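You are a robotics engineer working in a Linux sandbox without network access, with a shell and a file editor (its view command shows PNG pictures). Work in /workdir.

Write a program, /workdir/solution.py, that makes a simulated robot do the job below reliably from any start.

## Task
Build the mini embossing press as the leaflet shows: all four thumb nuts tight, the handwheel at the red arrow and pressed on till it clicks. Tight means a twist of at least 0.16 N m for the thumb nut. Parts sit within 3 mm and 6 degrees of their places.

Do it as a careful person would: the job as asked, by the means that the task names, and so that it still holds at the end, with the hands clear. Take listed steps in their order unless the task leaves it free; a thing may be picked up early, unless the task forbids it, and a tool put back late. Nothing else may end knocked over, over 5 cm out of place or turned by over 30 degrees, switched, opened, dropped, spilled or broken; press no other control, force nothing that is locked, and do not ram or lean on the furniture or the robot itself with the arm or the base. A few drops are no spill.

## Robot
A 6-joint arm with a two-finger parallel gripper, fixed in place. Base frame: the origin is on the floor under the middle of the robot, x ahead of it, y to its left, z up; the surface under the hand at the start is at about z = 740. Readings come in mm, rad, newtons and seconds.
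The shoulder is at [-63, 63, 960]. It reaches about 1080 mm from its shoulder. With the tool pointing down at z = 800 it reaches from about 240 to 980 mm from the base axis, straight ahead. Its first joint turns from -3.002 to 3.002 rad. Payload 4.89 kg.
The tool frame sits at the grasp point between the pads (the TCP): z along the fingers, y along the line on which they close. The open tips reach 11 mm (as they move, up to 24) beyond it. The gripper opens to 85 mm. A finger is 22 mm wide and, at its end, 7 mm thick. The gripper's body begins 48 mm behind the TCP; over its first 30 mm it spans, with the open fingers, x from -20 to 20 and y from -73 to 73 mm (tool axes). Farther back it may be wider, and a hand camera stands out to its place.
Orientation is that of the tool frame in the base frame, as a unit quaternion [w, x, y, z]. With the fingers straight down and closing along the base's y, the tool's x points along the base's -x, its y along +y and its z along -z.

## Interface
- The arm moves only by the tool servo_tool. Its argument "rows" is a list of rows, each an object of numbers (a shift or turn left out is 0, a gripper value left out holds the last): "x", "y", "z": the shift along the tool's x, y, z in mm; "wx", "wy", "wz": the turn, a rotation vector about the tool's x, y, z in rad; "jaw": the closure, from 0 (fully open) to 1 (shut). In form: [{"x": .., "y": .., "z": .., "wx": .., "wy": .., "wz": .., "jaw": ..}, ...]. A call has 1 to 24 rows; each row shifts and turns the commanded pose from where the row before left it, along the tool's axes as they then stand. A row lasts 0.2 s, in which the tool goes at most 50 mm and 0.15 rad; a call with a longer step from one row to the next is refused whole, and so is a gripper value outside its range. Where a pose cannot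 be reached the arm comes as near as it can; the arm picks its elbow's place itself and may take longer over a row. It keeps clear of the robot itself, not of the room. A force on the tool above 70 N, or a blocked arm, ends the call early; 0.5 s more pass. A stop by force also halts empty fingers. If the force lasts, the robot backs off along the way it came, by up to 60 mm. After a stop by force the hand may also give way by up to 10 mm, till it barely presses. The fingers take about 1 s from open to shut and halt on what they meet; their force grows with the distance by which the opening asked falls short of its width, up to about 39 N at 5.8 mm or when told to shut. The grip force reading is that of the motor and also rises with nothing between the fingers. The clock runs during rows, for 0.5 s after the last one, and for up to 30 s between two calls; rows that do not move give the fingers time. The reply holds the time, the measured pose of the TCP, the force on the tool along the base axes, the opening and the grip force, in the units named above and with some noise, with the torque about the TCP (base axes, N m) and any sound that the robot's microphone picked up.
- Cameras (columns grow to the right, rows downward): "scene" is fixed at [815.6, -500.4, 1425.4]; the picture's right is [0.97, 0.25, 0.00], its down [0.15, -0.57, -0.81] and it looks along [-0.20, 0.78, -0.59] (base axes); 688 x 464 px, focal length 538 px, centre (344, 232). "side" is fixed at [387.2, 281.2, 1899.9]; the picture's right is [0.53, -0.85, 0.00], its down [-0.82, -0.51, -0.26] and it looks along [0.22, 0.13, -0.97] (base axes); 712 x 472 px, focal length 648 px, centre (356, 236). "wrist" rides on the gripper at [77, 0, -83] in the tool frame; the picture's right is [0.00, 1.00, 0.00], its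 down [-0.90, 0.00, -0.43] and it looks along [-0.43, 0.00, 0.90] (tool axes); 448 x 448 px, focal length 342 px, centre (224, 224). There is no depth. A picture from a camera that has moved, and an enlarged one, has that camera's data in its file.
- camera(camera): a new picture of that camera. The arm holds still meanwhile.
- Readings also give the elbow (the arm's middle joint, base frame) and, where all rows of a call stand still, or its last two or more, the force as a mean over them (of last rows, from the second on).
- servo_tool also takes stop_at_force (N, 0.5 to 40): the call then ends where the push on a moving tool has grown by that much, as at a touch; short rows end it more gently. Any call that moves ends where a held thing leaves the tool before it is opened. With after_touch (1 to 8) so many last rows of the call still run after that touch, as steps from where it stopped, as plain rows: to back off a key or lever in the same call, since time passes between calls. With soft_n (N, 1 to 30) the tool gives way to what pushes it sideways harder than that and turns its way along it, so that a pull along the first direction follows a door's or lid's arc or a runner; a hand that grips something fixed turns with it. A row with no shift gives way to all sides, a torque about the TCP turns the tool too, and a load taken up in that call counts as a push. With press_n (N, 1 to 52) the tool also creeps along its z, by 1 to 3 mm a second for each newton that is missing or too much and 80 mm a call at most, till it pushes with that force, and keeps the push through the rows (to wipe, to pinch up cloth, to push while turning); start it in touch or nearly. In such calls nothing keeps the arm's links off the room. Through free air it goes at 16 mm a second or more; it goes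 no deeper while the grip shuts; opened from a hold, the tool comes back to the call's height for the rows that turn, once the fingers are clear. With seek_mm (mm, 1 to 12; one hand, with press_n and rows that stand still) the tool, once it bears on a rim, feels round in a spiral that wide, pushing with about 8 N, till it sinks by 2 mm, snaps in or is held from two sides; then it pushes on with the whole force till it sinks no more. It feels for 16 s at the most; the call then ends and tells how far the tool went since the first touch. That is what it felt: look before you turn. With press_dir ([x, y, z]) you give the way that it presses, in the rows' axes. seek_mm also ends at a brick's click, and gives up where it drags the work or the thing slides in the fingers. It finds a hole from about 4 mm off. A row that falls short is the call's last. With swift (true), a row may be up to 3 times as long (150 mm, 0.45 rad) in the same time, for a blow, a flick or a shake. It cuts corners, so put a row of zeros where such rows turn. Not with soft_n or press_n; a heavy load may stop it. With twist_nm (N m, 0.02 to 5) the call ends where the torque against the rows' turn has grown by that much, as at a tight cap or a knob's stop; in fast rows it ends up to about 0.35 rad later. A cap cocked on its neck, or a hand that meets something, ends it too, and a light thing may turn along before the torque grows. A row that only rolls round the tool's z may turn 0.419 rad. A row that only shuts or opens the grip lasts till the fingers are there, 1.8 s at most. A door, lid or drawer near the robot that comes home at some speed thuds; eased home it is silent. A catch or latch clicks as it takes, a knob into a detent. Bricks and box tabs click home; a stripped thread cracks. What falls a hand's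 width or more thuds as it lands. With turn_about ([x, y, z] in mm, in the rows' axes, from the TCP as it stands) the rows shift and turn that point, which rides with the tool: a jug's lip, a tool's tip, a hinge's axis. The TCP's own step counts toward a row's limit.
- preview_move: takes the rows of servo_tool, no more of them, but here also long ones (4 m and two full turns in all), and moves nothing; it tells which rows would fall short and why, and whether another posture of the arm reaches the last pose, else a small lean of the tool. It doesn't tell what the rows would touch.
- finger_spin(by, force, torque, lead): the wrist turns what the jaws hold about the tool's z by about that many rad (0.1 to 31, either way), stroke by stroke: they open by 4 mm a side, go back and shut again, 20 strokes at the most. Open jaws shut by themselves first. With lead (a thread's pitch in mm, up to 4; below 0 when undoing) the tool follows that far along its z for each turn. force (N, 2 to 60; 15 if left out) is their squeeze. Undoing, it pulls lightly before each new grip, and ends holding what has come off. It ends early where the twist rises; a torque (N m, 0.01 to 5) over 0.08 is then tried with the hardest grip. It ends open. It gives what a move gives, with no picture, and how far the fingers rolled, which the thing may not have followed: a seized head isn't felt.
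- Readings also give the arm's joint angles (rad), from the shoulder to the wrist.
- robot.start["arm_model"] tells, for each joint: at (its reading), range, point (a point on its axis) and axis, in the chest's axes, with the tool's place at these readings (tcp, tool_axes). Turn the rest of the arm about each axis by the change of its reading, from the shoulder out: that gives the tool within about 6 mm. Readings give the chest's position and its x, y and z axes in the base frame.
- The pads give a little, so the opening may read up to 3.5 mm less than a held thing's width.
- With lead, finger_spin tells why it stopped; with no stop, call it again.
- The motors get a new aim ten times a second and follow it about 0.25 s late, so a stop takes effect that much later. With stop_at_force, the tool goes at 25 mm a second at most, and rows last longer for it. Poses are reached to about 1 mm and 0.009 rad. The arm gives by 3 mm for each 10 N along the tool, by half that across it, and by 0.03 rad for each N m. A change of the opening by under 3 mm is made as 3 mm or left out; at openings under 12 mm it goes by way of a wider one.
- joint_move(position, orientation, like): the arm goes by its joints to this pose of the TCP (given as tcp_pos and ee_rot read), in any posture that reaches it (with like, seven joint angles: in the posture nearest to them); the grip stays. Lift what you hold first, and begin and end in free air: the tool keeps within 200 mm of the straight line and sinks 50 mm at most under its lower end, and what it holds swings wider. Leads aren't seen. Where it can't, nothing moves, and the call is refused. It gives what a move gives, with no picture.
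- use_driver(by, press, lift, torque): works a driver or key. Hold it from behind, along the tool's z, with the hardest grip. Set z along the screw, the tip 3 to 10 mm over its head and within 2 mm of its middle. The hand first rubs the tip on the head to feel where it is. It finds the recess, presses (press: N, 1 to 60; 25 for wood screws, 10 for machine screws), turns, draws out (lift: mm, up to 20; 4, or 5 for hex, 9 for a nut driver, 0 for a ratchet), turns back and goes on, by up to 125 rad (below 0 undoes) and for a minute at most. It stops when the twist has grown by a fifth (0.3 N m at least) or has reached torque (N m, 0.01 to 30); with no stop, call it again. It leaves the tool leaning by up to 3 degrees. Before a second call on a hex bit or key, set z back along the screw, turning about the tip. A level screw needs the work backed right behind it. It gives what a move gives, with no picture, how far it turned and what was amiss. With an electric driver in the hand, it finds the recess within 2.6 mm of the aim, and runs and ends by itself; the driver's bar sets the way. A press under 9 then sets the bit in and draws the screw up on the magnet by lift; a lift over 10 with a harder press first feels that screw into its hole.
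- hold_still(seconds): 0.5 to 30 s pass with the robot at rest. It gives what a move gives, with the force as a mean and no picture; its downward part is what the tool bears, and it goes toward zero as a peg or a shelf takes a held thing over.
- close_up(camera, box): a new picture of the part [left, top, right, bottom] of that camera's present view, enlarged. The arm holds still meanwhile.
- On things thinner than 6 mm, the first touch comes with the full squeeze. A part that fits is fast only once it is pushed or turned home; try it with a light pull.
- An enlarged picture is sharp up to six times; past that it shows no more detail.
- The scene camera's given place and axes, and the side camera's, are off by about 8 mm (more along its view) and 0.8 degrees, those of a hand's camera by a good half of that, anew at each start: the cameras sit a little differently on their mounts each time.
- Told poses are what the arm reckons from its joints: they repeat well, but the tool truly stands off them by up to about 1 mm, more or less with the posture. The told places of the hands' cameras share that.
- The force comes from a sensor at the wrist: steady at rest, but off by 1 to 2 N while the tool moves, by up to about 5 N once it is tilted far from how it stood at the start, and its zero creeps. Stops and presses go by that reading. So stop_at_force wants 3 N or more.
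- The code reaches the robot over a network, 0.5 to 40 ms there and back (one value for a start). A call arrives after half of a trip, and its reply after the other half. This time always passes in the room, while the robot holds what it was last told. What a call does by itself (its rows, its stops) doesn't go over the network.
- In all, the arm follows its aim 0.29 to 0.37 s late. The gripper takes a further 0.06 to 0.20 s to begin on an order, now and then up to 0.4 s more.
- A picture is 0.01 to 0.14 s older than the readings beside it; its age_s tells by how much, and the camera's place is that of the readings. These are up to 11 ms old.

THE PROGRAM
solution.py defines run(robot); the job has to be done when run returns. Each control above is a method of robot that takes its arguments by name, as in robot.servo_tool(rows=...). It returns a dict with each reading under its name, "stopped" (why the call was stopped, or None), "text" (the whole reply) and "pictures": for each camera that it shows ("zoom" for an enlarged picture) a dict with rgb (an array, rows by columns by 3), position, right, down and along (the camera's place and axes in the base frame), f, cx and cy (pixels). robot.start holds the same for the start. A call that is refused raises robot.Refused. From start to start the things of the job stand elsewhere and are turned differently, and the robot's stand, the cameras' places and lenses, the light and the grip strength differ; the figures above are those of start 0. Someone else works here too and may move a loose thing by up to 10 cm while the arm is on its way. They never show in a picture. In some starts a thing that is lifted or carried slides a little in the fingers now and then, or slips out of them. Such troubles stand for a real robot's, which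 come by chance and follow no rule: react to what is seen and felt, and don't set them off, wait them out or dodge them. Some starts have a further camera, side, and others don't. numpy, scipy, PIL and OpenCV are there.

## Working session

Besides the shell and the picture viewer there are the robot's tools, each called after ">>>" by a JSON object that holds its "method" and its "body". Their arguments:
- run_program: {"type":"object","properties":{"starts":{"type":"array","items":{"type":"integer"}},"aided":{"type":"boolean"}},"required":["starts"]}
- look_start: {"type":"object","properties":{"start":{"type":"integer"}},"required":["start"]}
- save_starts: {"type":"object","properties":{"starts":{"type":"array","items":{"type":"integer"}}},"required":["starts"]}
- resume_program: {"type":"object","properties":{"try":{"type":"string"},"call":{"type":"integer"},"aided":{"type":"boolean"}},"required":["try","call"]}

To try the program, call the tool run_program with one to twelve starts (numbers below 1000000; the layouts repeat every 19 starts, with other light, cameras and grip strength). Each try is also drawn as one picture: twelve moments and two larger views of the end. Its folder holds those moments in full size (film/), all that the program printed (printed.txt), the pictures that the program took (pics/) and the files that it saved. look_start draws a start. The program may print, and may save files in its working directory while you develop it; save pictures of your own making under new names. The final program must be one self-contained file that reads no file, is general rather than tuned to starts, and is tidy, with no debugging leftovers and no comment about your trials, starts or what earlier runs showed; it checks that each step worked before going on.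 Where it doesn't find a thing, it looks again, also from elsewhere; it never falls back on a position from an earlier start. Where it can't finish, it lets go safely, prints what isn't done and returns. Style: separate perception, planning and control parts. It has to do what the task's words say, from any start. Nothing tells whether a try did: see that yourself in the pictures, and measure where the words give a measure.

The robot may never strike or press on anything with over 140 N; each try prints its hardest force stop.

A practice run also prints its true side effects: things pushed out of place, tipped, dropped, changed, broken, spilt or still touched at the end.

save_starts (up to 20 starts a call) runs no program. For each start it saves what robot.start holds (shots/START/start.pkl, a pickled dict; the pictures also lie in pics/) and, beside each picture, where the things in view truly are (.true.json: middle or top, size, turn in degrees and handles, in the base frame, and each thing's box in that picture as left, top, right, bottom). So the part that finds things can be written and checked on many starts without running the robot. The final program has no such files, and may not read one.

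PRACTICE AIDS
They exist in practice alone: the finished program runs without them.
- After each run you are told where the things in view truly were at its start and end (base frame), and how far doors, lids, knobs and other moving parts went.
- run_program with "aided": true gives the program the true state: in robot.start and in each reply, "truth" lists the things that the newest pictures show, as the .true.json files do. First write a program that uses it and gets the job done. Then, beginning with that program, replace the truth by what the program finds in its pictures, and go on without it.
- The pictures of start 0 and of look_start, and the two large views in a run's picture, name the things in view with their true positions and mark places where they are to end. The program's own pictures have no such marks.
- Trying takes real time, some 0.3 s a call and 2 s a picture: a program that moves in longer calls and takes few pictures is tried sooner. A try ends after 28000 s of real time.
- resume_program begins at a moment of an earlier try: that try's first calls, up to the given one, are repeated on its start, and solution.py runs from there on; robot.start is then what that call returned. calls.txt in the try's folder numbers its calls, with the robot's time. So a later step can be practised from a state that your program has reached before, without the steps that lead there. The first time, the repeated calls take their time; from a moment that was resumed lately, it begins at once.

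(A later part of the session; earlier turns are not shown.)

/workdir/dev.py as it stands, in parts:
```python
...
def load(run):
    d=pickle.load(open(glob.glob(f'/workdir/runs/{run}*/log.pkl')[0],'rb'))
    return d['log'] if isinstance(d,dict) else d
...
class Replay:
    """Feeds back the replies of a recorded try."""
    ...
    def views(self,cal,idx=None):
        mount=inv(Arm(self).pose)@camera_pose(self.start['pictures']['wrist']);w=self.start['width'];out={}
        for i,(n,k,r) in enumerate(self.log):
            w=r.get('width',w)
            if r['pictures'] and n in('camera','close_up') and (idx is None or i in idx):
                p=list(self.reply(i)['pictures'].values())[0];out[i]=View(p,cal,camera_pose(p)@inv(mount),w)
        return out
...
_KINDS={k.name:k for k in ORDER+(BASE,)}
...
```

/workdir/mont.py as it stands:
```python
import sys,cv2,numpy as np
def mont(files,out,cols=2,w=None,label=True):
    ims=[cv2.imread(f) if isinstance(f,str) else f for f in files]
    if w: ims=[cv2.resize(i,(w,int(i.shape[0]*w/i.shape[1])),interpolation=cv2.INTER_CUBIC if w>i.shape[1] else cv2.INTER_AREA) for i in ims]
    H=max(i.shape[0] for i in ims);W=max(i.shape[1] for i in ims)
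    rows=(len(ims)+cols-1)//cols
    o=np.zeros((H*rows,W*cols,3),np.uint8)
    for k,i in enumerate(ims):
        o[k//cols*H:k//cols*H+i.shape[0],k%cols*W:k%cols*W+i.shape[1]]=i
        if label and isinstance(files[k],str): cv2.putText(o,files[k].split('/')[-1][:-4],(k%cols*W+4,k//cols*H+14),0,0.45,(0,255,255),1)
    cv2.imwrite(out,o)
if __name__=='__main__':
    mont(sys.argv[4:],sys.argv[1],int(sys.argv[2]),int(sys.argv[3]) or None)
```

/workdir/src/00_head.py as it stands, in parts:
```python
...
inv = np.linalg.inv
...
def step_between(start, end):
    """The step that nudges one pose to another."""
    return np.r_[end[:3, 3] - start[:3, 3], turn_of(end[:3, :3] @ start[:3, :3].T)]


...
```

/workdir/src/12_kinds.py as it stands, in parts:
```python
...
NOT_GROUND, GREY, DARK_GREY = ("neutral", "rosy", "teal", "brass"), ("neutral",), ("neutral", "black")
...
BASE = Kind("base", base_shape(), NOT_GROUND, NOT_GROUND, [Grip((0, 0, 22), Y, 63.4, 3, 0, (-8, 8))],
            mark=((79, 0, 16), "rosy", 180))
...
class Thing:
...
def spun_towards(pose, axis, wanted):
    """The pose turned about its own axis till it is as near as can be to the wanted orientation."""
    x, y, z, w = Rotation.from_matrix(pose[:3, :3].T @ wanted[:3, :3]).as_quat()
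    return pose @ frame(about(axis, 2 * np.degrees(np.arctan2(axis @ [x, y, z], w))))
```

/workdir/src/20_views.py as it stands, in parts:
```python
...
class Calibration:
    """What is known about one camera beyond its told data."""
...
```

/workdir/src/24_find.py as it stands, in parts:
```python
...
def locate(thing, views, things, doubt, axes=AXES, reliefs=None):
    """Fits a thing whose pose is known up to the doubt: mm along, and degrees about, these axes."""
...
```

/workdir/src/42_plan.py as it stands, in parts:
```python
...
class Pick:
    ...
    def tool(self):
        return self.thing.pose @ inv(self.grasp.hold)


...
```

```bash
cd /workdir && cat > t50.py <<'E'
from dev import *
import dev
data=pickle.load(open(f'held_{sys.argv[1]}.pkl','rb'))
ALL=("neutral","wood","mat","teal","rosy","brass","black")
out=[];last=None
for e in data:
    if e['run']!=last: r=Replay(e['run']);last=e['run']
    cal=Calibration(*e['cal']);v=r.views(cal,[e['call']-1]).get(e['call']-1)
    if v is None: continue
    kind=dev._KINDS[e['kind']];things=[Thing(dev._KINDS[n],p) for n,p in e['things']]+[Thing(BASE,e['press'])]
    row=dict(run=e['run'],snap=e['snap'],call=e['call'])
    for name,col in (('grey',GREY),('all',ALL)):
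        kind.colours=col
        for dn,doubt in (('n',(1.5,.5,1.5,1,3,1)),('w',(5,.5,5,1,10,1)),('x',(8,.5,8,1,25,1))):
            fit=locate(Thing(kind,v.tool@e['nominal']),[v],things,doubt,v.tool[:3,:3])
            h=spun_towards(inv(v.tool)@fit.pose,X,e['nominal']);row[name+dn]=np.r_[step_between(e['nominal'],h),fit.support]
    out.append(row)
pickle.dump(out,open(f'res_{sys.argv[1]}.pkl','wb'))
E
python t50.py 0 & python t50.py 1; wait; cat > t51.py <<'E'
import pickle,numpy as np,itertools
np.set_printoptions(precision=1,suppress=True,linewidth=170)
R=pickle.load(open('res_0.pkl','rb'))+pickle.load(open('res_1.pkl','rb'))
keys=[k for k in R[0] if k[:3] in('gre','all')]
ref={}
for g,rows in itertools.groupby(R,lambda r:(r['run'],r['snap'])):
    rows=list(rows);ref[g]=np.median([r[k] for r in rows for k in('greyn','alln')],axis=0)
for k in keys:
    d=np.array([r[k]-ref[r['run'],r['snap']] for r in R])[:,:6];s=np.array([r[k][6] for r in R])
    print(k,'mean',np.mean([r[k] for r in R],axis=0)[:6],'rms',np.sqrt((d**2).mean(0)),'max',abs(d).max(0),'bad',(abs(d[:,[0,2,4]]).max(1)>2.5).sum(),'/',len(d),'support',(100*np.percentile(s,[0,2,10,50])).round())
for r in R:
    if abs(r['allx'][[0,2,4]]).max()>3.5 or abs(r['greyx'][[0,2,4]]).max()>3.5: print(r['run'],r['call'],*[f"{k} {r[k][[0,2,4]]} {r[k][6]:.2f}" for k in('greyn','greyx','alln','allx')])
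E
python t51.py
```

```text
greyn mean [ 0.5  0.   0.   0.  -0.1 -0.1] rms [0.7 0.2 0.8 0.  1.  0.4] max [4.  0.8 3.  0.  4.4 1.8] bad 12 / 185 support [ 6. 11. 18. 77.]
greyw mean [-1.8 -0.   3.7  0.  -4.6 -0.1] rms [4.2 0.3 6.2 0.  7.8 0.5] max [10.6  1.  14.1  0.  23.9  2. ] bad 127 / 185 support [ 7. 12. 22. 62.]
greyx mean [ -3.7   0.    7.5   0.  -10.7  -0.1] rms [ 6.6  0.4 10.7  0.  22.   0.6] max [14.7  1.1 30.9  0.  84.6  3.2] bad 168 / 185 support [ 7. 13. 26. 58.]
alln mean [ 0.9  0.1 -0.4 -0.   0.3 -0. ] rms [0.6 0.1 0.6 0.  1.  0.4] max [3.6 0.9 3.9 0.  6.2 2. ] bad 9 / 185 support [ 22.  28.  38. 129.]
allw mean [ 0.6  0.1 -0.3  0.   0.3 -0. ] rms [2.6 0.2 2.5 0.  5.6 0.3] max [11.4  0.7 11.7  0.  27.2  2. ] bad 53 / 185 support [ 25.  30.  43. 129.]
allx mean [ 0.9  0.1  0.4  0.   2.8 -0. ] rms [ 3.5  0.1  5.2  0.  16.1  0.4] max [20.   0.7 30.1  0.  63.4  1.9] bad 58 / 185 support [ 24.  31.  46. 127.]
026_start20 137 greyn [-0.6  1.  -1.6] 0.69 greyx [ -6.5  11.5 -10.8] 0.48 alln [ 0.3 -0.6 -0.3] 1.35 allx [-1.  -0.3  0.1] 1.17
026_start20 140 greyn [-0.6  1.  -1.4] 0.66 greyx [ -9.6  15.8 -14.6] 0.44 alln [ 0.4 -0.7 -0.2] 1.42 allx [ 0.3 -0.7 -0.3] 1.41
026_start20 433 greyn [ 1.4  0.2 -0.3] 0.81 greyx [-6.6 12.2 -9.9] 0.52 alln [ 1.6 -0.4  0.2] 1.26 allx [ 1.7 -0.5  0.3] 1.27
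026_start20 437 greyn [ 1.8 -0.4  0.2] 0.83 greyx [-6.7 12.  -9.4] 0.54 alln [ 1.8 -0.5  0.3] 1.40 allx [ 1.9 -0.6  0.3] 1.39
026_start20 440 greyn [ 1.7 -0.3  0.1] 0.88 greyx [ -7.5  14.4 -12.2] 0.61 alln [ 1.8 -0.6  0.4] 1.39 allx [ 1.8 -0.6  0.4] 1.39
026_start26 161 greyn [-0.3 -1.   0. ] 0.76 greyx [-10.3  14.7 -14.6] 0.63 alln [-0.4 -1.  -0.1] 1.30 allx [-0.4 -1.1 -0.1] 1.30
026_start26 165 greyn [-0.4 -0.9 -0.2] 0.83 greyx [-7.8  6.4 -9.7] 0.61 alln [-0.5 -1.  -0.4] 1.33 allx [-0.5 -1.1 -0.4] 1.33
026_start26 168 greyn [-0.2 -1.2  0.1] 0.80 greyx [-4.3  6.9 -7.5] 0.62 alln [-0.1 -1.4  0.2] 1.42 allx [-0.1 -1.4  0.2] 1.42
026_start26 313 greyn [-1.   2.2 -1.9] 0.48 greyx [-6.5  9.2 -7.2] 0.58 alln [ 0.1  0.3 -0.4] 1.17 allx [-0.4  1.9 -2. ] 0.88
026_start26 316 greyn [ 0.2  0.1 -0.3] 0.72 greyx [-6.9  4.5 -8.3] 0.58 alln [ 0.6 -0.8  0.5] 1.23 allx [ 0.6 -0.9  0.5] 1.22
026_start26 319 greyn [ 0.4 -0.3  0. ] 0.92 greyx [-6.3  4.2 -6.8] 0.70 alln [ 0.6 -0.8  0.4] 1.38 allx [ 0.6 -0.9  0.4] 1.38
026_start30 134 greyn [ 2.3 -0.5  0.5] 0.90 greyx [-2.8  8.7 -7.5] 0.63 alln [ 2.2 -0.7  0.6] 1.36 allx [ 2.4 -0.7  0.7] 1.36
026_start30 138 greyn [ 1.8  0.3 -0.3] 0.71 greyx [ -4.7  12.3 -11.3] 0.63 alln [ 2.  -0.2  0.2] 1.37 allx [ 2.1 -0.2  0.2] 1.37
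026_start30 141 greyn [ 2.1 -0.4  0.4] 0.82 greyx [-2.5  7.8 -6.6] 0.65 alln [ 2.3 -0.7  0.7] 1.46 allx [ 2.4 -0.8  0.7] 1.46
026_start30 281 greyn [1.2 0.1 0.7] 0.85 greyx [ -3.9  11.7 -10.9] 0.55 alln [ 1.3 -0.4  1.2] 1.21 allx [ 2.4 -0.7  0.8] 1.25
026_start30 285 greyn [ 2.1  0.7 -0.7] 0.73 greyx [ -3.8  11.3 -10.3] 0.68 alln [ 2.5 -0.5  0.4] 1.26 allx [ 2.6 -0.6  0.5] 1.26
026_start30 288 greyn [ 2.2  0.1 -0.2] 0.85 greyx [-3.1 10.  -9.2] 0.62 alln [ 2.4 -0.5  0.4] 1.31 allx [ 2.5 -0.6  0.4] 1.31
026_start33 142 greyn [ 2.1 -0.2  0.7] 0.80 greyx [-0.4  3.7 -3.3] 0.60 alln [ 2.2 -0.9  0.8] 1.23 allx [ 2.3 -1.   0.9] 1.24
026_start33 146 greyn [ 0.8 -0.2  1. ] 0.74 greyx [-3.9 10.3 -9.2] 0.48 alln [ 2.  -0.5  0.5] 1.34 allx [ 2.  -0.5  0.5] 1.35
026_start33 149 greyn [ 2.1 -0.7  0.6] 0.81 greyx [-3.9 11.2 -9.7] 0.41 alln [ 2.2 -1.1  0.8] 1.45 allx [ 2.3 -1.2  0.8] 1.45
026_start33 350 greyn [0.2 0.8 0.3] 0.82 greyx [-3.5  9.7 -8. ] 0.63 alln [ 1.5 -0.1  0.5] 1.25 allx [ 1.6 -0.1  0.3] 1.27
026_start33 353 greyn [1.5 3.5 1.3] 0.73 greyx [ -6.   20.6 -16.3] 0.50 alln [1.7 4.1 0.3] 1.30 allx [1.9 4.2 0.1] 1.32
026_start33 356 greyn [0.6 4.6 0.6] 0.86 greyx [-3.6 15.  -9.5] 0.62 alln [1.8 4.2 0.1] 1.36 allx [ 1.8  4.4 -0.1] 1.38
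027_start102 136 greyn [ 1.4 -0.3  0.6] 0.90 greyx [ -8.8  18.4 -17.4] 0.57 alln [ 1.4 -0.4  0.7] 1.43 allx [ 1.4 -0.4  0.7] 1.42
027_start102 140 greyn [ 1.2 -0.   0.3] 0.96 greyx [ -4.8  11.8 -10.7] 0.65 alln [1.2 0.  0.3] 1.42 allx [1.2 0.  0.3] 1.42
027_start102 143 greyn [ 1.3 -0.2  0.5] 0.93 greyx [ -5.7  13.2 -12.1] 0.69 alln [ 1.4 -0.4  0.7] 1.49 allx [ 1.4 -0.4  0.7] 1.49
027_start102 347 greyn [ 0.9  0.8 -0.8] 0.79 greyx [ -6.4  14.7 -14.2] 0.61 alln [ 1.6 -0.5  0.3] 1.32 allx [ 1.7 -0.5  0.3] 1.33
027_start102 350 greyn [ 1.4 -0.1 -0. ] 0.84 greyx [-4.2  7.4 -5. ] 0.68 alln [ 1.5 -0.5  0.4] 1.29 allx [ 1.5 -0.5  0.4] 1.29
027_start102 353 greyn [ 1.5 -0.3  0.2] 0.98 greyx [ -4.8  12.6 -12.2] 0.77 alln [ 1.6 -0.5  0.5] 1.41 allx [ 1.6 -0.6  0.5] 1.41
027_start104 332 greyn [ 1.1 -1.   0.1] 0.84 greyx [-5.   8.7 -7.5] 0.57 alln [ 1.1 -1.1  0.2] 1.23 allx [ 1.2 -1.2  0.3] 1.24
027_start104 336 greyn [ 0.9 -0.7 -0.1] 0.79 greyx [ -6.9  13.3 -13. ] 0.58 alln [ 0.9 -0.7 -0.1] 1.40 allx [ 2.5 -1.3 -0.4] 1.25
027_start104 339 greyn [ 0.5  0.5 -1.2] 0.53 greyx [ -4.4  11.9 -13.4] 0.54 alln [ 1.1 -1.2  0.3] 1.46 allx [ 1.2 -1.3  0.4] 1.46
027_start104 588 greyn [-0.1 -0.5  0.5] 0.81 greyx [ -5.1  11.5 -11.7] 0.55 alln [ 0.  -0.8  0.8] 1.20 allx [ 0.3 -1.   0.8] 1.17
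027_start104 593 greyn [ 2.5  1.1 -1.4] 0.23 greyx [  3.7  -5.1 -12.3] 0.26 alln [ 2.5  2.  -1.3] 0.42 allx [ 2.7  5.4 -3.7] 0.46
027_start104 595 greyn [4.  1.2 0.3] 0.23 greyx [ 10.   -0.  -71.5] 0.29 alln [ 3.6  0.7 -2.2] 0.42 allx [ 5.1  8.1 29. ] 0.43
027_start104 597 greyn [-0.1  0.4  0.5] 0.15 greyx [ -5.8   3.  -68.9] 0.26 alln [-0.6  0.3 -0.7] 0.32 allx [ 7.7 12.6 39. ] 0.54
027_start104 599 greyn [-0.1 -0.1  0.9] 0.12 greyx [  5.4  -3.2 -20.2] 0.14 alln [0.4 0.4 2.4] 0.43 allx [20.   8.2 54.6] 0.62
027_start104 601 greyn [ 0.5 -0.1  0.1] 0.13 greyx [ -9.8 -10.   61.2] 0.14 alln [-0.2  0.6  0.9] 0.35 allx [-11.9  -5.2  43. ] 0.47
027_start104 603 greyn [0.4 1.1 1.5] 0.18 greyx [-11.7 -13.1  52.7] 0.37 alln [-0.6  0.6  3.8] 0.42 allx [-6.2 -3.9 52.8] 0.53
027_start104 605 greyn [-0.2  0.6 -0.2] 0.08 greyx [ -4.5  -2.  -15.5] 0.10 alln [-1.   1.4 -1.6] 0.30 allx [-9.1 -2.9 -9.2] 0.32
027_start35 115 greyn [1.3 0.5 0.3] 0.84 greyx [-6.4 13.3 -9.9] 0.58 alln [1.3 0.5 0.3] 1.28 allx [1.4 0.4 0.3] 1.29
027_start35 119 greyn [1.2 0.8 0. ] 0.81 greyx [-3.1  7.7 -5.2] 0.59 alln [1.3 0.6 0.2] 1.37 allx [-2.3  1.5  1.7] 1.16
027_start35 122 greyn [1.3 0.5 0.3] 0.76 greyx [ -6.7  13.7 -10.1] 0.55 alln [1.4 0.3 0.4] 1.43 allx [1.5 0.3 0.4] 1.43
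027_start35 281 greyn [-0.4  0.5 -1. ] 0.73 greyx [-10.2  17.5 -16.4] 0.58 alln [ 0.6 -0.8 -0.2] 1.35 allx [ 0.6 -0.9 -0.2] 1.35
027_start35 285 greyn [ 0.5 -0.5 -0.4] 0.77 greyx [ -8.8  14.4 -13.6] 0.54 alln [ 0.7 -1.  -0. ] 1.31 allx [ 0.8 -1.1  0. ] 1.31
027_start35 288 greyn [ 0.6 -0.7 -0.2] 0.91 greyx [ -9.   15.1 -13.3] 0.53 alln [ 0.7 -1.  -0.1] 1.45 allx [ 0.7 -1.  -0.1] 1.44
029_start112 165 greyn [ 0.6 -0.  -0.1] 0.77 greyx [-2.6  6.4 -4.8] 0.53 alln [ 0.7 -0.3 -0.1] 1.32 allx [ 0.7 -0.4 -0.1] 1.32
029_start112 170 greyn [-1.5  0.   2.4] 0.39 greyx [-11.   -1.  -16.7] 0.38 alln [-1.8  1.3 -0.9] 0.44 allx [ -0.4 -13.1  19.5] 0.65
029_start112 172 greyn [ 0.4  0.9 -3.3] 0.20 greyx [  9.7   1.7 -58.4] 0.36 alln [-0.1  0.5  2.2] 0.47 allx [  0.1  14.8 -62.7] 0.53
029_start112 174 greyn [-0.8 -0.3  2. ] 0.19 greyx [12.4 11.2 42.4] 0.36 alln [-1.6 -0.9  3.8] 0.45 allx [ 9.6 -0.1 29.9] 0.45
029_start112 176 greyn [-1.1 -0.1  1.6] 0.29 greyx [ 0.5 -5.  39.5] 0.41 alln [-0.8  0.   1.5] 0.54 allx [ 2.2 -9.9 27.4] 0.69
029_start112 178 greyn [-1.2 -0.2  0.8] 0.35 greyx [ -6.1  -0.2 -47.1] 0.29 alln [-1.6  1.2  0.7] 0.52 allx [-0.6  1.7  5.1] 0.47
029_start112 181 greyn [-0.4  0.5 -2.1] 0.30 greyx [  6.6  30.9 -27. ] 0.48 alln [ 0.5 -0.3 -0.8] 0.54 allx [10.2 20.  49.6] 0.62
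029_start112 501 greyn [ 0.6 -0.4  0.8] 0.78 greyx [ -3.4   6.9 -10.5] 0.75 alln [ 0.6 -1.1  0.5] 1.17 allx [ 0.6 -1.2  0.4] 1.17
029_start112 507 greyn [ 1.8 -0.3  0.1] 0.76 greyx [ -4.8  13.2 -12.7] 0.65 alln [ 2.  -0.8  0.5] 1.32 allx [ 2.  -0.8  0.6] 1.32
029_start112 510 greyn [ 1.8 -0.3  0. ] 0.86 greyx [ -4.7  13.7 -13.6] 0.59 alln [ 2.  -0.9  0.4] 1.33 allx [ 2.  -0.9  0.4] 1.33
029_start114 190 greyn [ 2.4 -0.3  0.7] 0.91 greyx [-4.5 11.  -8.9] 0.71 alln [ 2.4 -0.3  0.7] 1.29 allx [ 2.5 -0.4  0.8] 1.29
029_start114 196 greyn [2.2 0.  0.4] 0.89 greyx [ -5.6  14.1 -12.5] 0.65 alln [2.2 0.  0.4] 1.41 allx [ 2.2 -0.   0.4] 1.41
029_start114 199 greyn [ 2.2 -0.1  0.5] 0.89 greyx [ -6.   14.7 -13.3] 0.68 alln [ 2.4 -0.4  0.8] 1.43 allx [ 2.5 -0.5  0.8] 1.43
029_start114 498 greyn [-0.2 -0.4 -1.2] 0.25 greyx [-13.2   1.1 -17.9] 0.33 alln [-0.   0.5  0.4] 0.51 allx [-8.3 -7.7 48.7] 0.69
029_start114 500 greyn [ 0.   0.2 -1.4] 0.22 greyx [  0.1   5.7 -35.2] 0.28 alln [ 0.4 -0.2 -0.5] 0.40 allx [  4.    7.2 -41.4] 0.43
029_start114 502 greyn [-0.5 -0.8 -0.9] 0.26 greyx [ -1.8  -5.6 -11. ] 0.25 alln [ 1.6 -1.1 -1.3] 0.41 allx [  1.8 -10.2  25.1] 0.66
029_start114 504 greyn [-2.9 -1.   2.7] 0.19 greyx [-3.4  1.9 36.5] 0.41 alln [-1.7 -0.3  0.1] 0.40 allx [-3.2 -4.1 32.1] 0.61
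029_start114 506 greyn [ 0.4  0.2 -0.9] 0.20 greyx [  7.7  -3.  -85.5] 0.31 alln [ 0.3 -0.8 -1.4] 0.42 allx [ -3.9  -7.1 -14.8] 0.42
029_start114 525 greyn [ 1.2 -0.7  0.2] 0.77 greyx [ -7.1  13.3 -12. ] 0.68 alln [ 1.3 -1.1  0.6] 1.27 allx [ 1.4 -1.2  0.6] 1.27
029_start114 528 greyn [ 1.3 -0.9  0.4] 0.99 greyx [ -7.3  14.5 -13.7] 0.72 alln [ 1.3 -1.1  0.5] 1.33 allx [ 1.4 -1.1  0.6] 1.33
029_start116 213 greyn [ 1.6  0.8 -1.4] 0.82 greyx [-1.7  5.9 -5.4] 0.55 alln [ 2.7 -1.  -0. ] 1.29 allx [ 2.9 -1.3  0.1] 1.29
029_start116 218 greyn [-0.8  0.   1.7] 0.29 greyx [  3.9  -0.4 -45.9] 0.30 alln [1.4 0.8 2.7] 0.62 allx [  4.2  11.4 -27.1] 0.57
029_start116 220 greyn [ 0.4  0.9 -1.4] 0.26 greyx [ 10.8   2.2 -53.4] 0.44 alln [1.4 0.  2.8] 0.53 allx [  5.1  16.2 -45.7] 0.58
029_start116 222 greyn [ 0.1 -0.3 -1.6] 0.24 greyx [  5.5 -11.6  15.1] 0.26 alln [0.9 0.5 1.8] 0.48 allx [ 2.7  2.2 12.2] 0.51
029_start116 224 greyn [-2.  -0.2  3.1] 0.17 greyx [ 1.7 -9.7 22. ] 0.29 alln [0.6 0.5 2.5] 0.44 allx [-5.9 -6.2  3.1] 0.47
029_start116 226 greyn [ 0.4 -0.6 -1. ] 0.30 greyx [ 3.6 -6.3  3.5] 0.32 alln [ 0.2 -0.5 -0.5] 0.50 allx [-7.2 -8.2 31.5] 0.52
029_start116 229 greyn [-0.2 -0.   0.7] 0.21 greyx [  6.6   4.9 -36. ] 0.33 alln [-0.2 -0.7  0.4] 0.49 allx [-3.4  9.6 45.1] 0.73
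029_start116 235 greyn [-0.1 -0.2 -0.4] 0.83 greyx [-10.7  15.2 -12.8] 0.64 alln [ 0.4 -1.1  0.3] 1.27 allx [ 0.4 -1.1  0.3] 1.27
029_start116 244 greyn [ 0.2 -0.7 -0.1] 0.82 greyx [-4.4  5.9 -5. ] 0.64 alln [ 0.1 -0.7 -0. ] 1.33 allx [-2.8  0.2  1.1] 1.10
029_start116 460 greyn [1.  0.  0.1] 0.83 greyx [ -9.6  18.  -16.4] 0.64 alln [ 1.6 -0.6  0.3] 1.29 allx [ 1.8 -0.5  0.2] 1.33
029_start116 469 greyn [ 1.5  0.1 -0.4] 0.83 greyx [ -7.5  13.7 -11.1] 0.56 alln [ 1.8 -0.5  0.1] 1.32 allx [ 1.9 -0.6  0.2] 1.33
029_start118 233 greyn [ 0.4  1.6 -1.4] 0.69 greyx [-2.3  4.6 -3. ] 0.60 alln [ 1.1 -0.9  1.3] 1.19 allx [ 1.3 -0.8  1. ] 1.21
029_start118 238 greyn [ 1.1  0.5 -1.4] 0.17 greyx [ 2.  12.6 47.2] 0.46 alln [ 1.4  0.4 -1.8] 0.38 allx [ 2.8 10.5 47.6] 0.66
029_start118 240 greyn [-0.7  0.   1.2] 0.16 greyx [-7.6 24.4 46.7] 0.46 alln [-0.4  0.4 -0.9] 0.37 allx [-1.8 -2.5 47.3] 0.61
029_start118 242 greyn [-0.4  0.7 -0.1] 0.13 greyx [-14.5   1.1  -9.8] 0.24 alln [-0.8  0.1  1. ] 0.36 allx [-6.5  8.1 17. ] 0.47
029_start118 244 greyn [ 0.2 -0.1  0.6] 0.17 greyx [ -8.4 -13.3  -3.7] 0.26 alln [-0.8 -0.4 -3.5] 0.38 allx [-5.   2.4 18.5] 0.45
029_start118 246 greyn [-1.2  0.5  0.3] 0.25 greyx [ -4.7  -9.8 -16.9] 0.30 alln [ 0.5 -1.1 -1.6] 0.37 allx [ -4.7  -8.9 -16.8] 0.38
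029_start118 249 greyn [-0.3  0.6 -2.7] 0.26 greyx [-14.7  17.3 -62.5] 0.56 alln [ 1.9  1.1 -3.4] 0.47 allx [ 0.1 26.3 34.1] 0.76
029_start118 455 greyn [ 0.   1.  -1.8] 0.68 greyx [-3.8  8.5 -9.1] 0.68 alln [ 1.2 -1.6  0.4] 1.34 allx [ 1.2 -1.7  0.5] 1.34
029_start118 458 greyn [ 0.8 -0.5 -0.6] 0.72 greyx [-4.   8.7 -9.3] 0.62 alln [ 1.1 -1.5  0.3] 1.29 allx [ 1.2 -1.6  0.3] 1.29
026_start25 138 greyn [ 1.6 -1.6  0.6] 0.77 greyx [ -7.8  14.5 -13.8] 0.52 alln [ 1.7 -1.7  0.8] 1.22 allx [ 1.9 -1.9  0.9] 1.23
026_start25 142 greyn [-0.2  1.5 -1.8] 0.58 greyx [-5.8 10.4 -9.3] 0.53 alln [ 1.2 -1.1  0.2] 1.26 allx [ 1.3 -1.1  0.2] 1.26
026_start25 145 greyn [ 1.2 -1.   0.2] 0.89 greyx [-5.6 10.  -8.9] 0.47 alln [ 1.4 -1.4  0.5] 1.30 allx [ 1.5 -1.5  0.6] 1.29
026_start25 288 greyn [-0.1 -0.7 -0.6] 0.79 greyx [ -8.1  12.1 -11.6] 0.49 alln [ 0.3 -1.8  0.2] 1.18 allx [ 0.3 -2.   0.7] 1.16
026_start25 292 greyn [-0.8  0.4 -1.5] 0.60 greyx [ -7.4   7.1 -13.3] 0.60 alln [ 0.4 -1.9  0.3] 1.20 allx [ 0.5 -2.   0.4] 1.19
026_start25 295 greyn [ 0.2 -1.3 -0.2] 0.90 greyx [-8.2 10.4 -9. ] 0.52 alln [ 0.4 -1.8  0.2] 1.27 allx [ 0.5 -1.9  0.2] 1.27
026_start27 137 greyn [ 1.  -0.4 -0.2] 0.95 greyx [ -6.7  13.2 -12.8] 0.56 alln [ 1.  -0.6  0. ] 1.30 allx [ 1.  -0.7  0. ] 1.29
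026_start27 141 greyn [ 0.2  1.1 -1.5] 0.75 greyx [-0.9  3.4 -3.6] 0.69 alln [ 0.9 -0.3 -0.3] 1.39 allx [ 0.9 -0.3 -0.3] 1.36
026_start27 144 greyn [ 1.  -0.6 -0. ] 0.91 greyx [-4.6  8.9 -7.9] 0.58 alln [ 1.1 -0.8  0.1] 1.46 allx [ 1.2 -0.8  0.2] 1.46
026_start27 284 greyn [-0.3  0.4 -0.4] 0.77 greyx [-8.  11.2 -8.6] 0.55 alln [-0.1 -0.1  0.1] 1.29 allx [-0.1 -0.1  0.1] 1.29
026_start27 287 greyn [-0.3  0.3 -0.2] 0.90 greyx [ -7.2   7.7 -13.9] 0.66 alln [-0.1 -0.1  0.1] 1.32 allx [-0.2 -0.1  0.1] 1.32
026_start31 141 greyn [ 1.1 -0.9  0.4] 0.80 greyx [ -5.4  11.3 -10.7] 0.58 alln [ 1.1 -1.1  0.5] 1.15 allx [ 1.2 -1.2  0.6] 1.15
026_start31 145 greyn [ 0.9 -0.5  0. ] 0.82 greyx [ -5.7  12.1 -11.9] 0.64 alln [ 0.8 -0.5 -0. ] 1.26 allx [ -5.6  12.  -11.7] 0.74
026_start31 148 greyn [ 1.3 -1.2  0.7] 0.81 greyx [ -7.1  15.7 -16.5] 0.58 alln [ 1.4 -1.3  0.7] 1.36 allx [ 1.4 -1.4  0.7] 1.35
026_start31 154 greyn [ 1.8 -1.3  0.6] 0.44 greyx [-8.1 21.3 40.6] 0.54 alln [ 1.5 -0.2  0.7] 0.48 allx [  7.5  17.1 -43.6] 0.50
026_start31 158 greyn [ 0.4 -0.2 -0.2] 0.06 greyx [ 6.9 -2.8 13.9] 0.07 alln [ 0.5 -0.4  2. ] 0.22 allx [ 8. -1. -4.] 0.24
026_start31 160 greyn [ 0.3  0.  -0.4] 0.07 greyx [ 7.5 -0.1 -1.6] 0.08 alln [2.4 0.2 0.8] 0.25 allx [ 20.5  -1.3 -13.6] 0.32
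026_start31 163 greyn [ 0.9 -1.7  1.4] 0.11 greyx [ 2.6 -7.   2.8] 0.12 alln [ 1.2 -0.9  2.5] 0.46 allx [ 5.2 -8.4  8.6] 0.58
026_start31 270 greyn [-0.8  0.3  0.3] 0.75 greyx [ -6.7  13.3 -12.9] 0.61 alln [ 0.6 -0.8  0.5] 1.16 allx [ 0.6 -0.9  0.5] 1.15
026_start31 273 greyn [ 0.1 -1.1  1.3] 0.75 greyx [-5.6 10.6 -9.5] 0.52 alln [ 0.4 -1.   1. ] 1.19 allx [ 0.4 -1.1  1. ] 1.20
026_start31 276 greyn [ 0.6 -0.8  0.5] 1.01 greyx [-5.2  9.4 -8. ] 0.70 alln [ 0.6 -0.8  0.6] 1.31 allx [ 0.6 -0.9  0.6] 1.31
026_start34 138 greyn [ 0.6 -0.2  0. ] 0.85 greyx [ -7.9  14.9 -19.8] 0.66 alln [ 0.6 -0.8 -0.1] 1.26 allx [ 1.  -0.4  0.9] 1.23
026_start34 142 greyn [ 0.5 -0.4 -0.3] 0.86 greyx [ -6.    7.5 -16.1] 0.73 alln [ 0.5 -0.5 -0.4] 1.36 allx [-2.2  0.2 -3. ] 0.96
026_start34 287 greyn [ 0.   1.1 -1. ] 0.71 greyx [-3.2  6.2 -6.1] 0.63 alln [ 0.1 -0.8  0.2] 1.19 allx [ 0.  -0.9  0.2] 1.20
026_start34 291 greyn [1.1 2.  0.9] 0.71 greyx [ -6.3  17.  -11.8] 0.63 alln [1.5 2.2 0.1] 1.25 allx [1.5 2.3 0. ] 1.27
027_start101 334 greyn [ 1.7 -1.4  0.4] 0.84 greyx [ -5.8  12.7 -12.9] 0.60 alln [ 2.  -1.9  0.8] 1.35 allx [ 2.1 -2.1  0.9] 1.33
027_start101 338 greyn [ 0.4  0.9 -1.5] 0.78 greyx [-5.6 10.4 -9.5] 0.73 alln [ 1.7 -1.4  0.4] 1.36 allx [ 1.3  0.3 -1.4] 1.01
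027_start101 341 greyn [ 1.7 -1.4  0.4] 0.87 greyx [-1.6  5.7 -6.1] 0.51 alln [ 1.9 -1.8  0.7] 1.44 allx [ 1.9 -1.9  0.7] 1.45
027_start101 343 greyn [ 1.7 -1.4  0.4] 0.87 greyx [-1.3  5.1 -5.6] 0.62 alln [ 1.9 -1.7  0.6] 1.39 allx [ 1.9 -1.8  0.6] 1.38
027_start103 200 greyn [ 1.9 -0.5  0.6] 0.94 greyx [-4.7 10.5 -8.6] 0.63 alln [ 1.8 -0.6  0.7] 1.34 allx [ 1.9 -0.6  0.7] 1.33
027_start103 204 greyn [ 1.7 -0.2  0.3] 0.80 greyx [-2.7  8.2 -7.2] 0.63 alln [ 1.7 -0.3  0.4] 1.36 allx [ 1.8 -0.3  0.4] 1.36
027_start103 207 greyn [ 1.7 -0.2  0.4] 0.80 greyx [ -3.9  11.3 -10.5] 0.54 alln [ 1.8 -0.6  0.7] 1.43 allx [ 1.9 -0.6  0.7] 1.43
027_start103 604 greyn [ 0.4 -0.5  0.3] 0.80 greyx [-3.6  9.  -9. ] 0.62 alln [ 1.5 -1.5  0.7] 1.23 allx [ 1.6 -1.6  0.7] 1.24
027_start103 607 greyn [ 1.3 -0.4 -0.4] 0.66 greyx [-3.7  8.9 -8.9] 0.65 alln [ 1.6 -1.4  0.5] 1.25 allx [ 1.7 -1.5  0.5] 1.24
027_start103 610 greyn [ 1.5 -1.1  0.2] 0.91 greyx [ -4.2  10.2 -10.4] 0.64 alln [ 1.7 -1.5  0.5] 1.39 allx [ 1.7 -1.5  0.5] 1.39
027_start105 115 greyn [ 0.9 -0.7 -0.3] 0.87 greyx [ -6.1  12.9 -13.5] 0.58 alln [ 1.1 -1.4  0.4] 1.18 allx [ 0.8 -0.5 -0.4] 1.10
027_start105 119 greyn [ 0.3  0.9 -1.9] 0.68 greyx [-3.1  8.5 -9.5] 0.59 alln [ 0.9 -0.9 -0. ] 1.36 allx [ 0.9 -0.9 -0. ] 1.36
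027_start105 122 greyn [ 1.  -1.1  0.1] 0.84 greyx [-4.5  9.7 -9.9] 0.59 alln [ 1.3 -1.6  0.5] 1.41 allx [ 1.5 -1.8  0.6] 1.37
027_start105 334 greyn [-0.3  1.1 -1. ] 0.78 greyx [-4.2  9.1 -8.7] 0.53 alln [ 0.9 -0.9  0.5] 1.29 allx [ 0.9 -1.   0.5] 1.29
027_start105 338 greyn [ 0.4  0.4 -0.7] 0.71 greyx [-4.9 10.2 -9.6] 0.64 alln [ 0.9 -0.7  0.3] 1.28 allx [ 0.9 -0.7  0.3] 1.28
027_start105 341 greyn [ 0.6  0.1 -0.3] 0.87 greyx [ -5.   10.7 -10.1] 0.65 alln [ 0.9 -0.8  0.3] 1.37 allx [ 0.9 -0.8  0.3] 1.38
027_start105 343 greyn [ 0.6  0.1 -0.4] 0.85 greyx [ -5.   10.8 -10.4] 0.63 alln [ 0.9 -0.7  0.3] 1.33 allx [ 0.9 -0.8  0.3] 1.34
027_start36 139 greyn [ 1.2 -1.2  0.4] 0.81 greyx [ -7.2  14.4 -14.2] 0.53 alln [ 1.1 -1.3  0.4] 1.33 allx [ 1.2 -1.3  0.5] 1.34
027_start36 143 greyn [ 0.9 -0.9 -0. ] 0.81 greyx [ -1.8   9.4 -11.5] 0.64 alln [ 0.9 -1.  -0. ] 1.41 allx [ 4.1 -1.9 -0.9] 1.25
027_start36 146 greyn [ 0.9 -0.9  0.1] 0.82 greyx [ -5.2  12.2 -12.5] 0.58 alln [ 1.1 -1.1  0.3] 1.43 allx [ 1.1 -1.2  0.3] 1.44
027_start36 357 greyn [ 0.6  0.4 -0.6] 0.72 greyx [ -5.6  12.  -11.5] 0.51 alln [ 1.4 -0.9  0.4] 1.31 allx [ 1.5 -1.   0.5] 1.32
027_start36 360 greyn [ 1.   0.1 -0.4] 0.72 greyx [ -5.3  11.2 -10.3] 0.64 alln [ 1.4 -0.9  0.5] 1.29 allx [ 1.4 -1.   0.5] 1.29
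027_start36 363 greyn [ 1.2 -0.4  0.1] 0.91 greyx [ -5.3  11.7 -11. ] 0.73 alln [ 1.3 -0.9  0.4] 1.39 allx [ 1.4 -0.9  0.4] 1.39
029_start113 199 greyn [ 1.  -2.2  0.2] 0.78 greyx [ -8.5  14.5 -15.8] 0.55 alln [ 1.1 -2.3  0.2] 1.24 allx [ 1.1 -2.5  0.3] 1.24
029_start113 204 greyn [ 0.6 -0.5  2.3] 0.24 greyx [  1.6   3.7 -43. ] 0.27 alln [-0.1  0.5  4.9] 0.42 allx [  0.5  14.5 -14.5] 0.40
029_start113 206 greyn [-1.9  0.5  2.6] 0.19 greyx [-10.8  -0.5 -15.9] 0.25 alln [ 0.5 -0.3 -1.7] 0.39 allx [-10.6  -0.    1.4] 0.44
029_start113 208 greyn [ 1.   0.4 -0.9] 0.15 greyx [  9.3   3.  -52.7] 0.23 alln [ 1.   0.6 -0.3] 0.28 allx [ 5.7  8.  -8.6] 0.31
029_start113 210 greyn [ 0.1  0.1 -0.8] 0.10 greyx [  1.4   1.4 -60.1] 0.18 alln [-0.1 -0.2 -0.7] 0.24 allx [ -4.3   4.3 -23. ] 0.27
029_start113 212 greyn [1.9 0.6 0.3] 0.15 greyx [  4.6  -1.  -35.7] 0.24 alln [ 0.8  0.4 -0.1] 0.27 allx [  1.6   7.2 -26.3] 0.33
029_start113 215 greyn [ 0.4 -0.1 -4.6] 0.30 greyx [ -1.   18.6 -40.6] 0.33 alln [ 0.5  1.7 -2.9] 0.38 allx [ 1.3 30.3 13.2] 0.63
029_start113 226 greyn [-0.6  1.  -0.1] 0.78 greyx [ -5.2  12.5 -12.3] 0.52 alln [ 0.3  0.9 -0.7] 1.28 allx [ 0.3  0.9 -0.7] 1.28
029_start113 229 greyn [ 0.6  0.5 -0.4] 0.84 greyx [ -6.7  13.5 -12.3] 0.59 alln [ 0.7  0.4 -0.3] 1.37 allx [ 0.7  0.4 -0.3] 1.37
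029_start113 494 greyn [ 1.   1.1 -2. ] 0.69 greyx [ -5.1  12.2 -12.5] 0.70 alln [ 2.3 -1.9  0.7] 1.19 allx [ 2.6 -2.   0.6] 1.20
029_start113 497 greyn [ 2.4 -1.7  0.3] 0.98 greyx [ -4.8  11.2 -11.3] 0.65 alln [ 2.5 -1.7  0.4] 1.29 allx [ 2.6 -1.8  0.4] 1.29
029_start115 179 greyn [ 2.4 -1.   0.8] 0.76 greyx [-3.   9.8 -9. ] 0.52 alln [ 2.5 -1.1  0.9] 1.16 allx [ 2.6 -1.2  0.9] 1.16
029_start115 186 greyn [ 1.  -0.1  0.9] 0.67 greyx [ -3.8  13.8 -14.9] 0.52 alln [ 2.1 -0.3  0.2] 1.33 allx [ 2.2 -0.3  0.2] 1.33
029_start115 189 greyn [ 2.1 -0.2  0.2] 0.63 greyx [-2.7  8.9 -7.8] 0.57 alln [ 1.9 -1.2  1.5] 1.25 allx [ 2.6 -1.4  1.2] 1.28
029_start115 378 greyn [ 1.6  0.6 -0.5] 0.70 greyx [ -4.7  12.7 -11.9] 0.57 alln [ 1.6 -0.6  0.9] 1.22 allx [ 2.  -0.6  0.6] 1.23
029_start115 381 greyn [ 1.8 -0.2  0.3] 0.82 greyx [ -4.2  13.9 -14.7] 0.56 alln [ 1.9 -0.7  0.7] 1.31 allx [ 2.  -0.7  0.7] 1.31
029_start117 164 greyn [-0.6  0.   1.1] 0.71 greyx [-1.7  6.7 -6.6] 0.53 alln [ 0.5 -0.1  0.5] 1.27 allx [ 1.6 -0.3 -0.1] 1.35
029_start117 173 greyn [ 0.6  1.9 -2.2] 0.61 greyx [-2.5  8.3 -8.3] 0.66 alln [ 1.5 -0.  -0.5] 1.36 allx [-1.3  2.  -8.1] 0.84
029_start117 176 greyn [-1.8  3.  -1.6] 0.49 greyx [ -2.9   9.9 -10.2] 0.51 alln [ 1.3 -0.5  0.4] 1.35 allx [-2.5  4.6 -3.2] 0.92
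029_start117 423 greyn [-0.4  0.1 -0.4] 0.69 greyx [ -5.4  11.7 -12.3] 0.47 alln [ 0.6 -0.8 -0.1] 1.30 allx [ 0.6 -0.9  0. ] 1.29
029_start117 430 greyn [-0.4  1.5 -2.3] 0.59 greyx [-3.9  8.4 -8.8] 0.65 alln [ 0.8 -1.  -0.1] 1.39 allx [ 0.8 -1.  -0.1] 1.39
029_start117 433 greyn [ 0.5 -0.2 -0.8] 0.70 greyx [-4.   8.7 -9.1] 0.59 alln [ 0.6 -0.8 -0.3] 1.40 allx [ 0.7 -0.8 -0.3] 1.39
029_start117 435 greyn [ 0.5 -0.2 -0.7] 0.65 greyx [-4.   9.1 -9.6] 0.58 alln [ 0.7 -0.8 -0.2] 1.38 allx [ 0.7 -0.9 -0.2] 1.38
029_start117 437 greyn [ 0.5 -0.4 -0.7] 0.62 greyx [-5.5  9.8 -9.3] 0.50 alln [ 0.7 -0.9 -0.2] 1.40 allx [ 0.8 -1.  -0.2] 1.40
029_start119 145 greyn [ 0.  -0.9  0.6] 0.96 greyx [ -9.5  14.6 -12.8] 0.57 alln [-0.1 -0.7  0.5] 1.36 allx [-0.1 -0.8  0.5] 1.35
029_start119 154 greyn [-0.5 -0.1  0. ] 0.87 greyx [ -7.6  13.  -11.8] 0.59 alln [-0.3 -0.3  0.2] 1.34 allx [-0.4 -0.3  0.3] 1.29
029_start119 384 greyn [-0.3 -0.  -0.3] 0.23 greyx [  7.    0.3 -27.3] 0.27 alln [ 0.6 -0.4  0.1] 0.37 allx [-8.3 -5.3 46.3] 0.80
029_start119 386 greyn [-0.9 -0.4 -1.5] 0.18 greyx [ -2.    0.9 -26. ] 0.19 alln [-1.  -0.9 -2. ] 0.33 allx [  0.    6.  -16.6] 0.33
029_start119 388 greyn [-0.3 -0.8  0. ] 0.19 greyx [ 1.2 -6.1 20.5] 0.26 alln [-0.2  0.3 -1.4] 0.33 allx [-5.4 -6.2 43. ] 0.55
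029_start119 390 greyn [-1.7  0.1  1.1] 0.18 greyx [ -6.5   1.6 -67.8] 0.21 alln [-0.7  0.3  6.1] 0.28 allx [-4.5  5.3  6.2] 0.28
029_start119 392 greyn [-0.4  1.2  0.4] 0.17 greyx [-15.  -3. -32.] 0.23 alln [1.8 0.4 0.2] 0.38 allx [ 2.9  1.8 -2.8] 0.43
029_start119 394 greyn [-1.4 -1.3  2.1] 0.24 greyx [-11.1   1.3 -14. ] 0.21 alln [-1.2  0.2 -0.2] 0.41 allx [-3.5 -3.1  6. ] 0.46
029_start119 396 greyn [-2.2  0.7 -0.2] 0.16 greyx [-5.3 -3.3 -7.4] 0.20 alln [-1.5  0.2  0.7] 0.30 allx [ 6.5  0.8 45.4] 0.44
```

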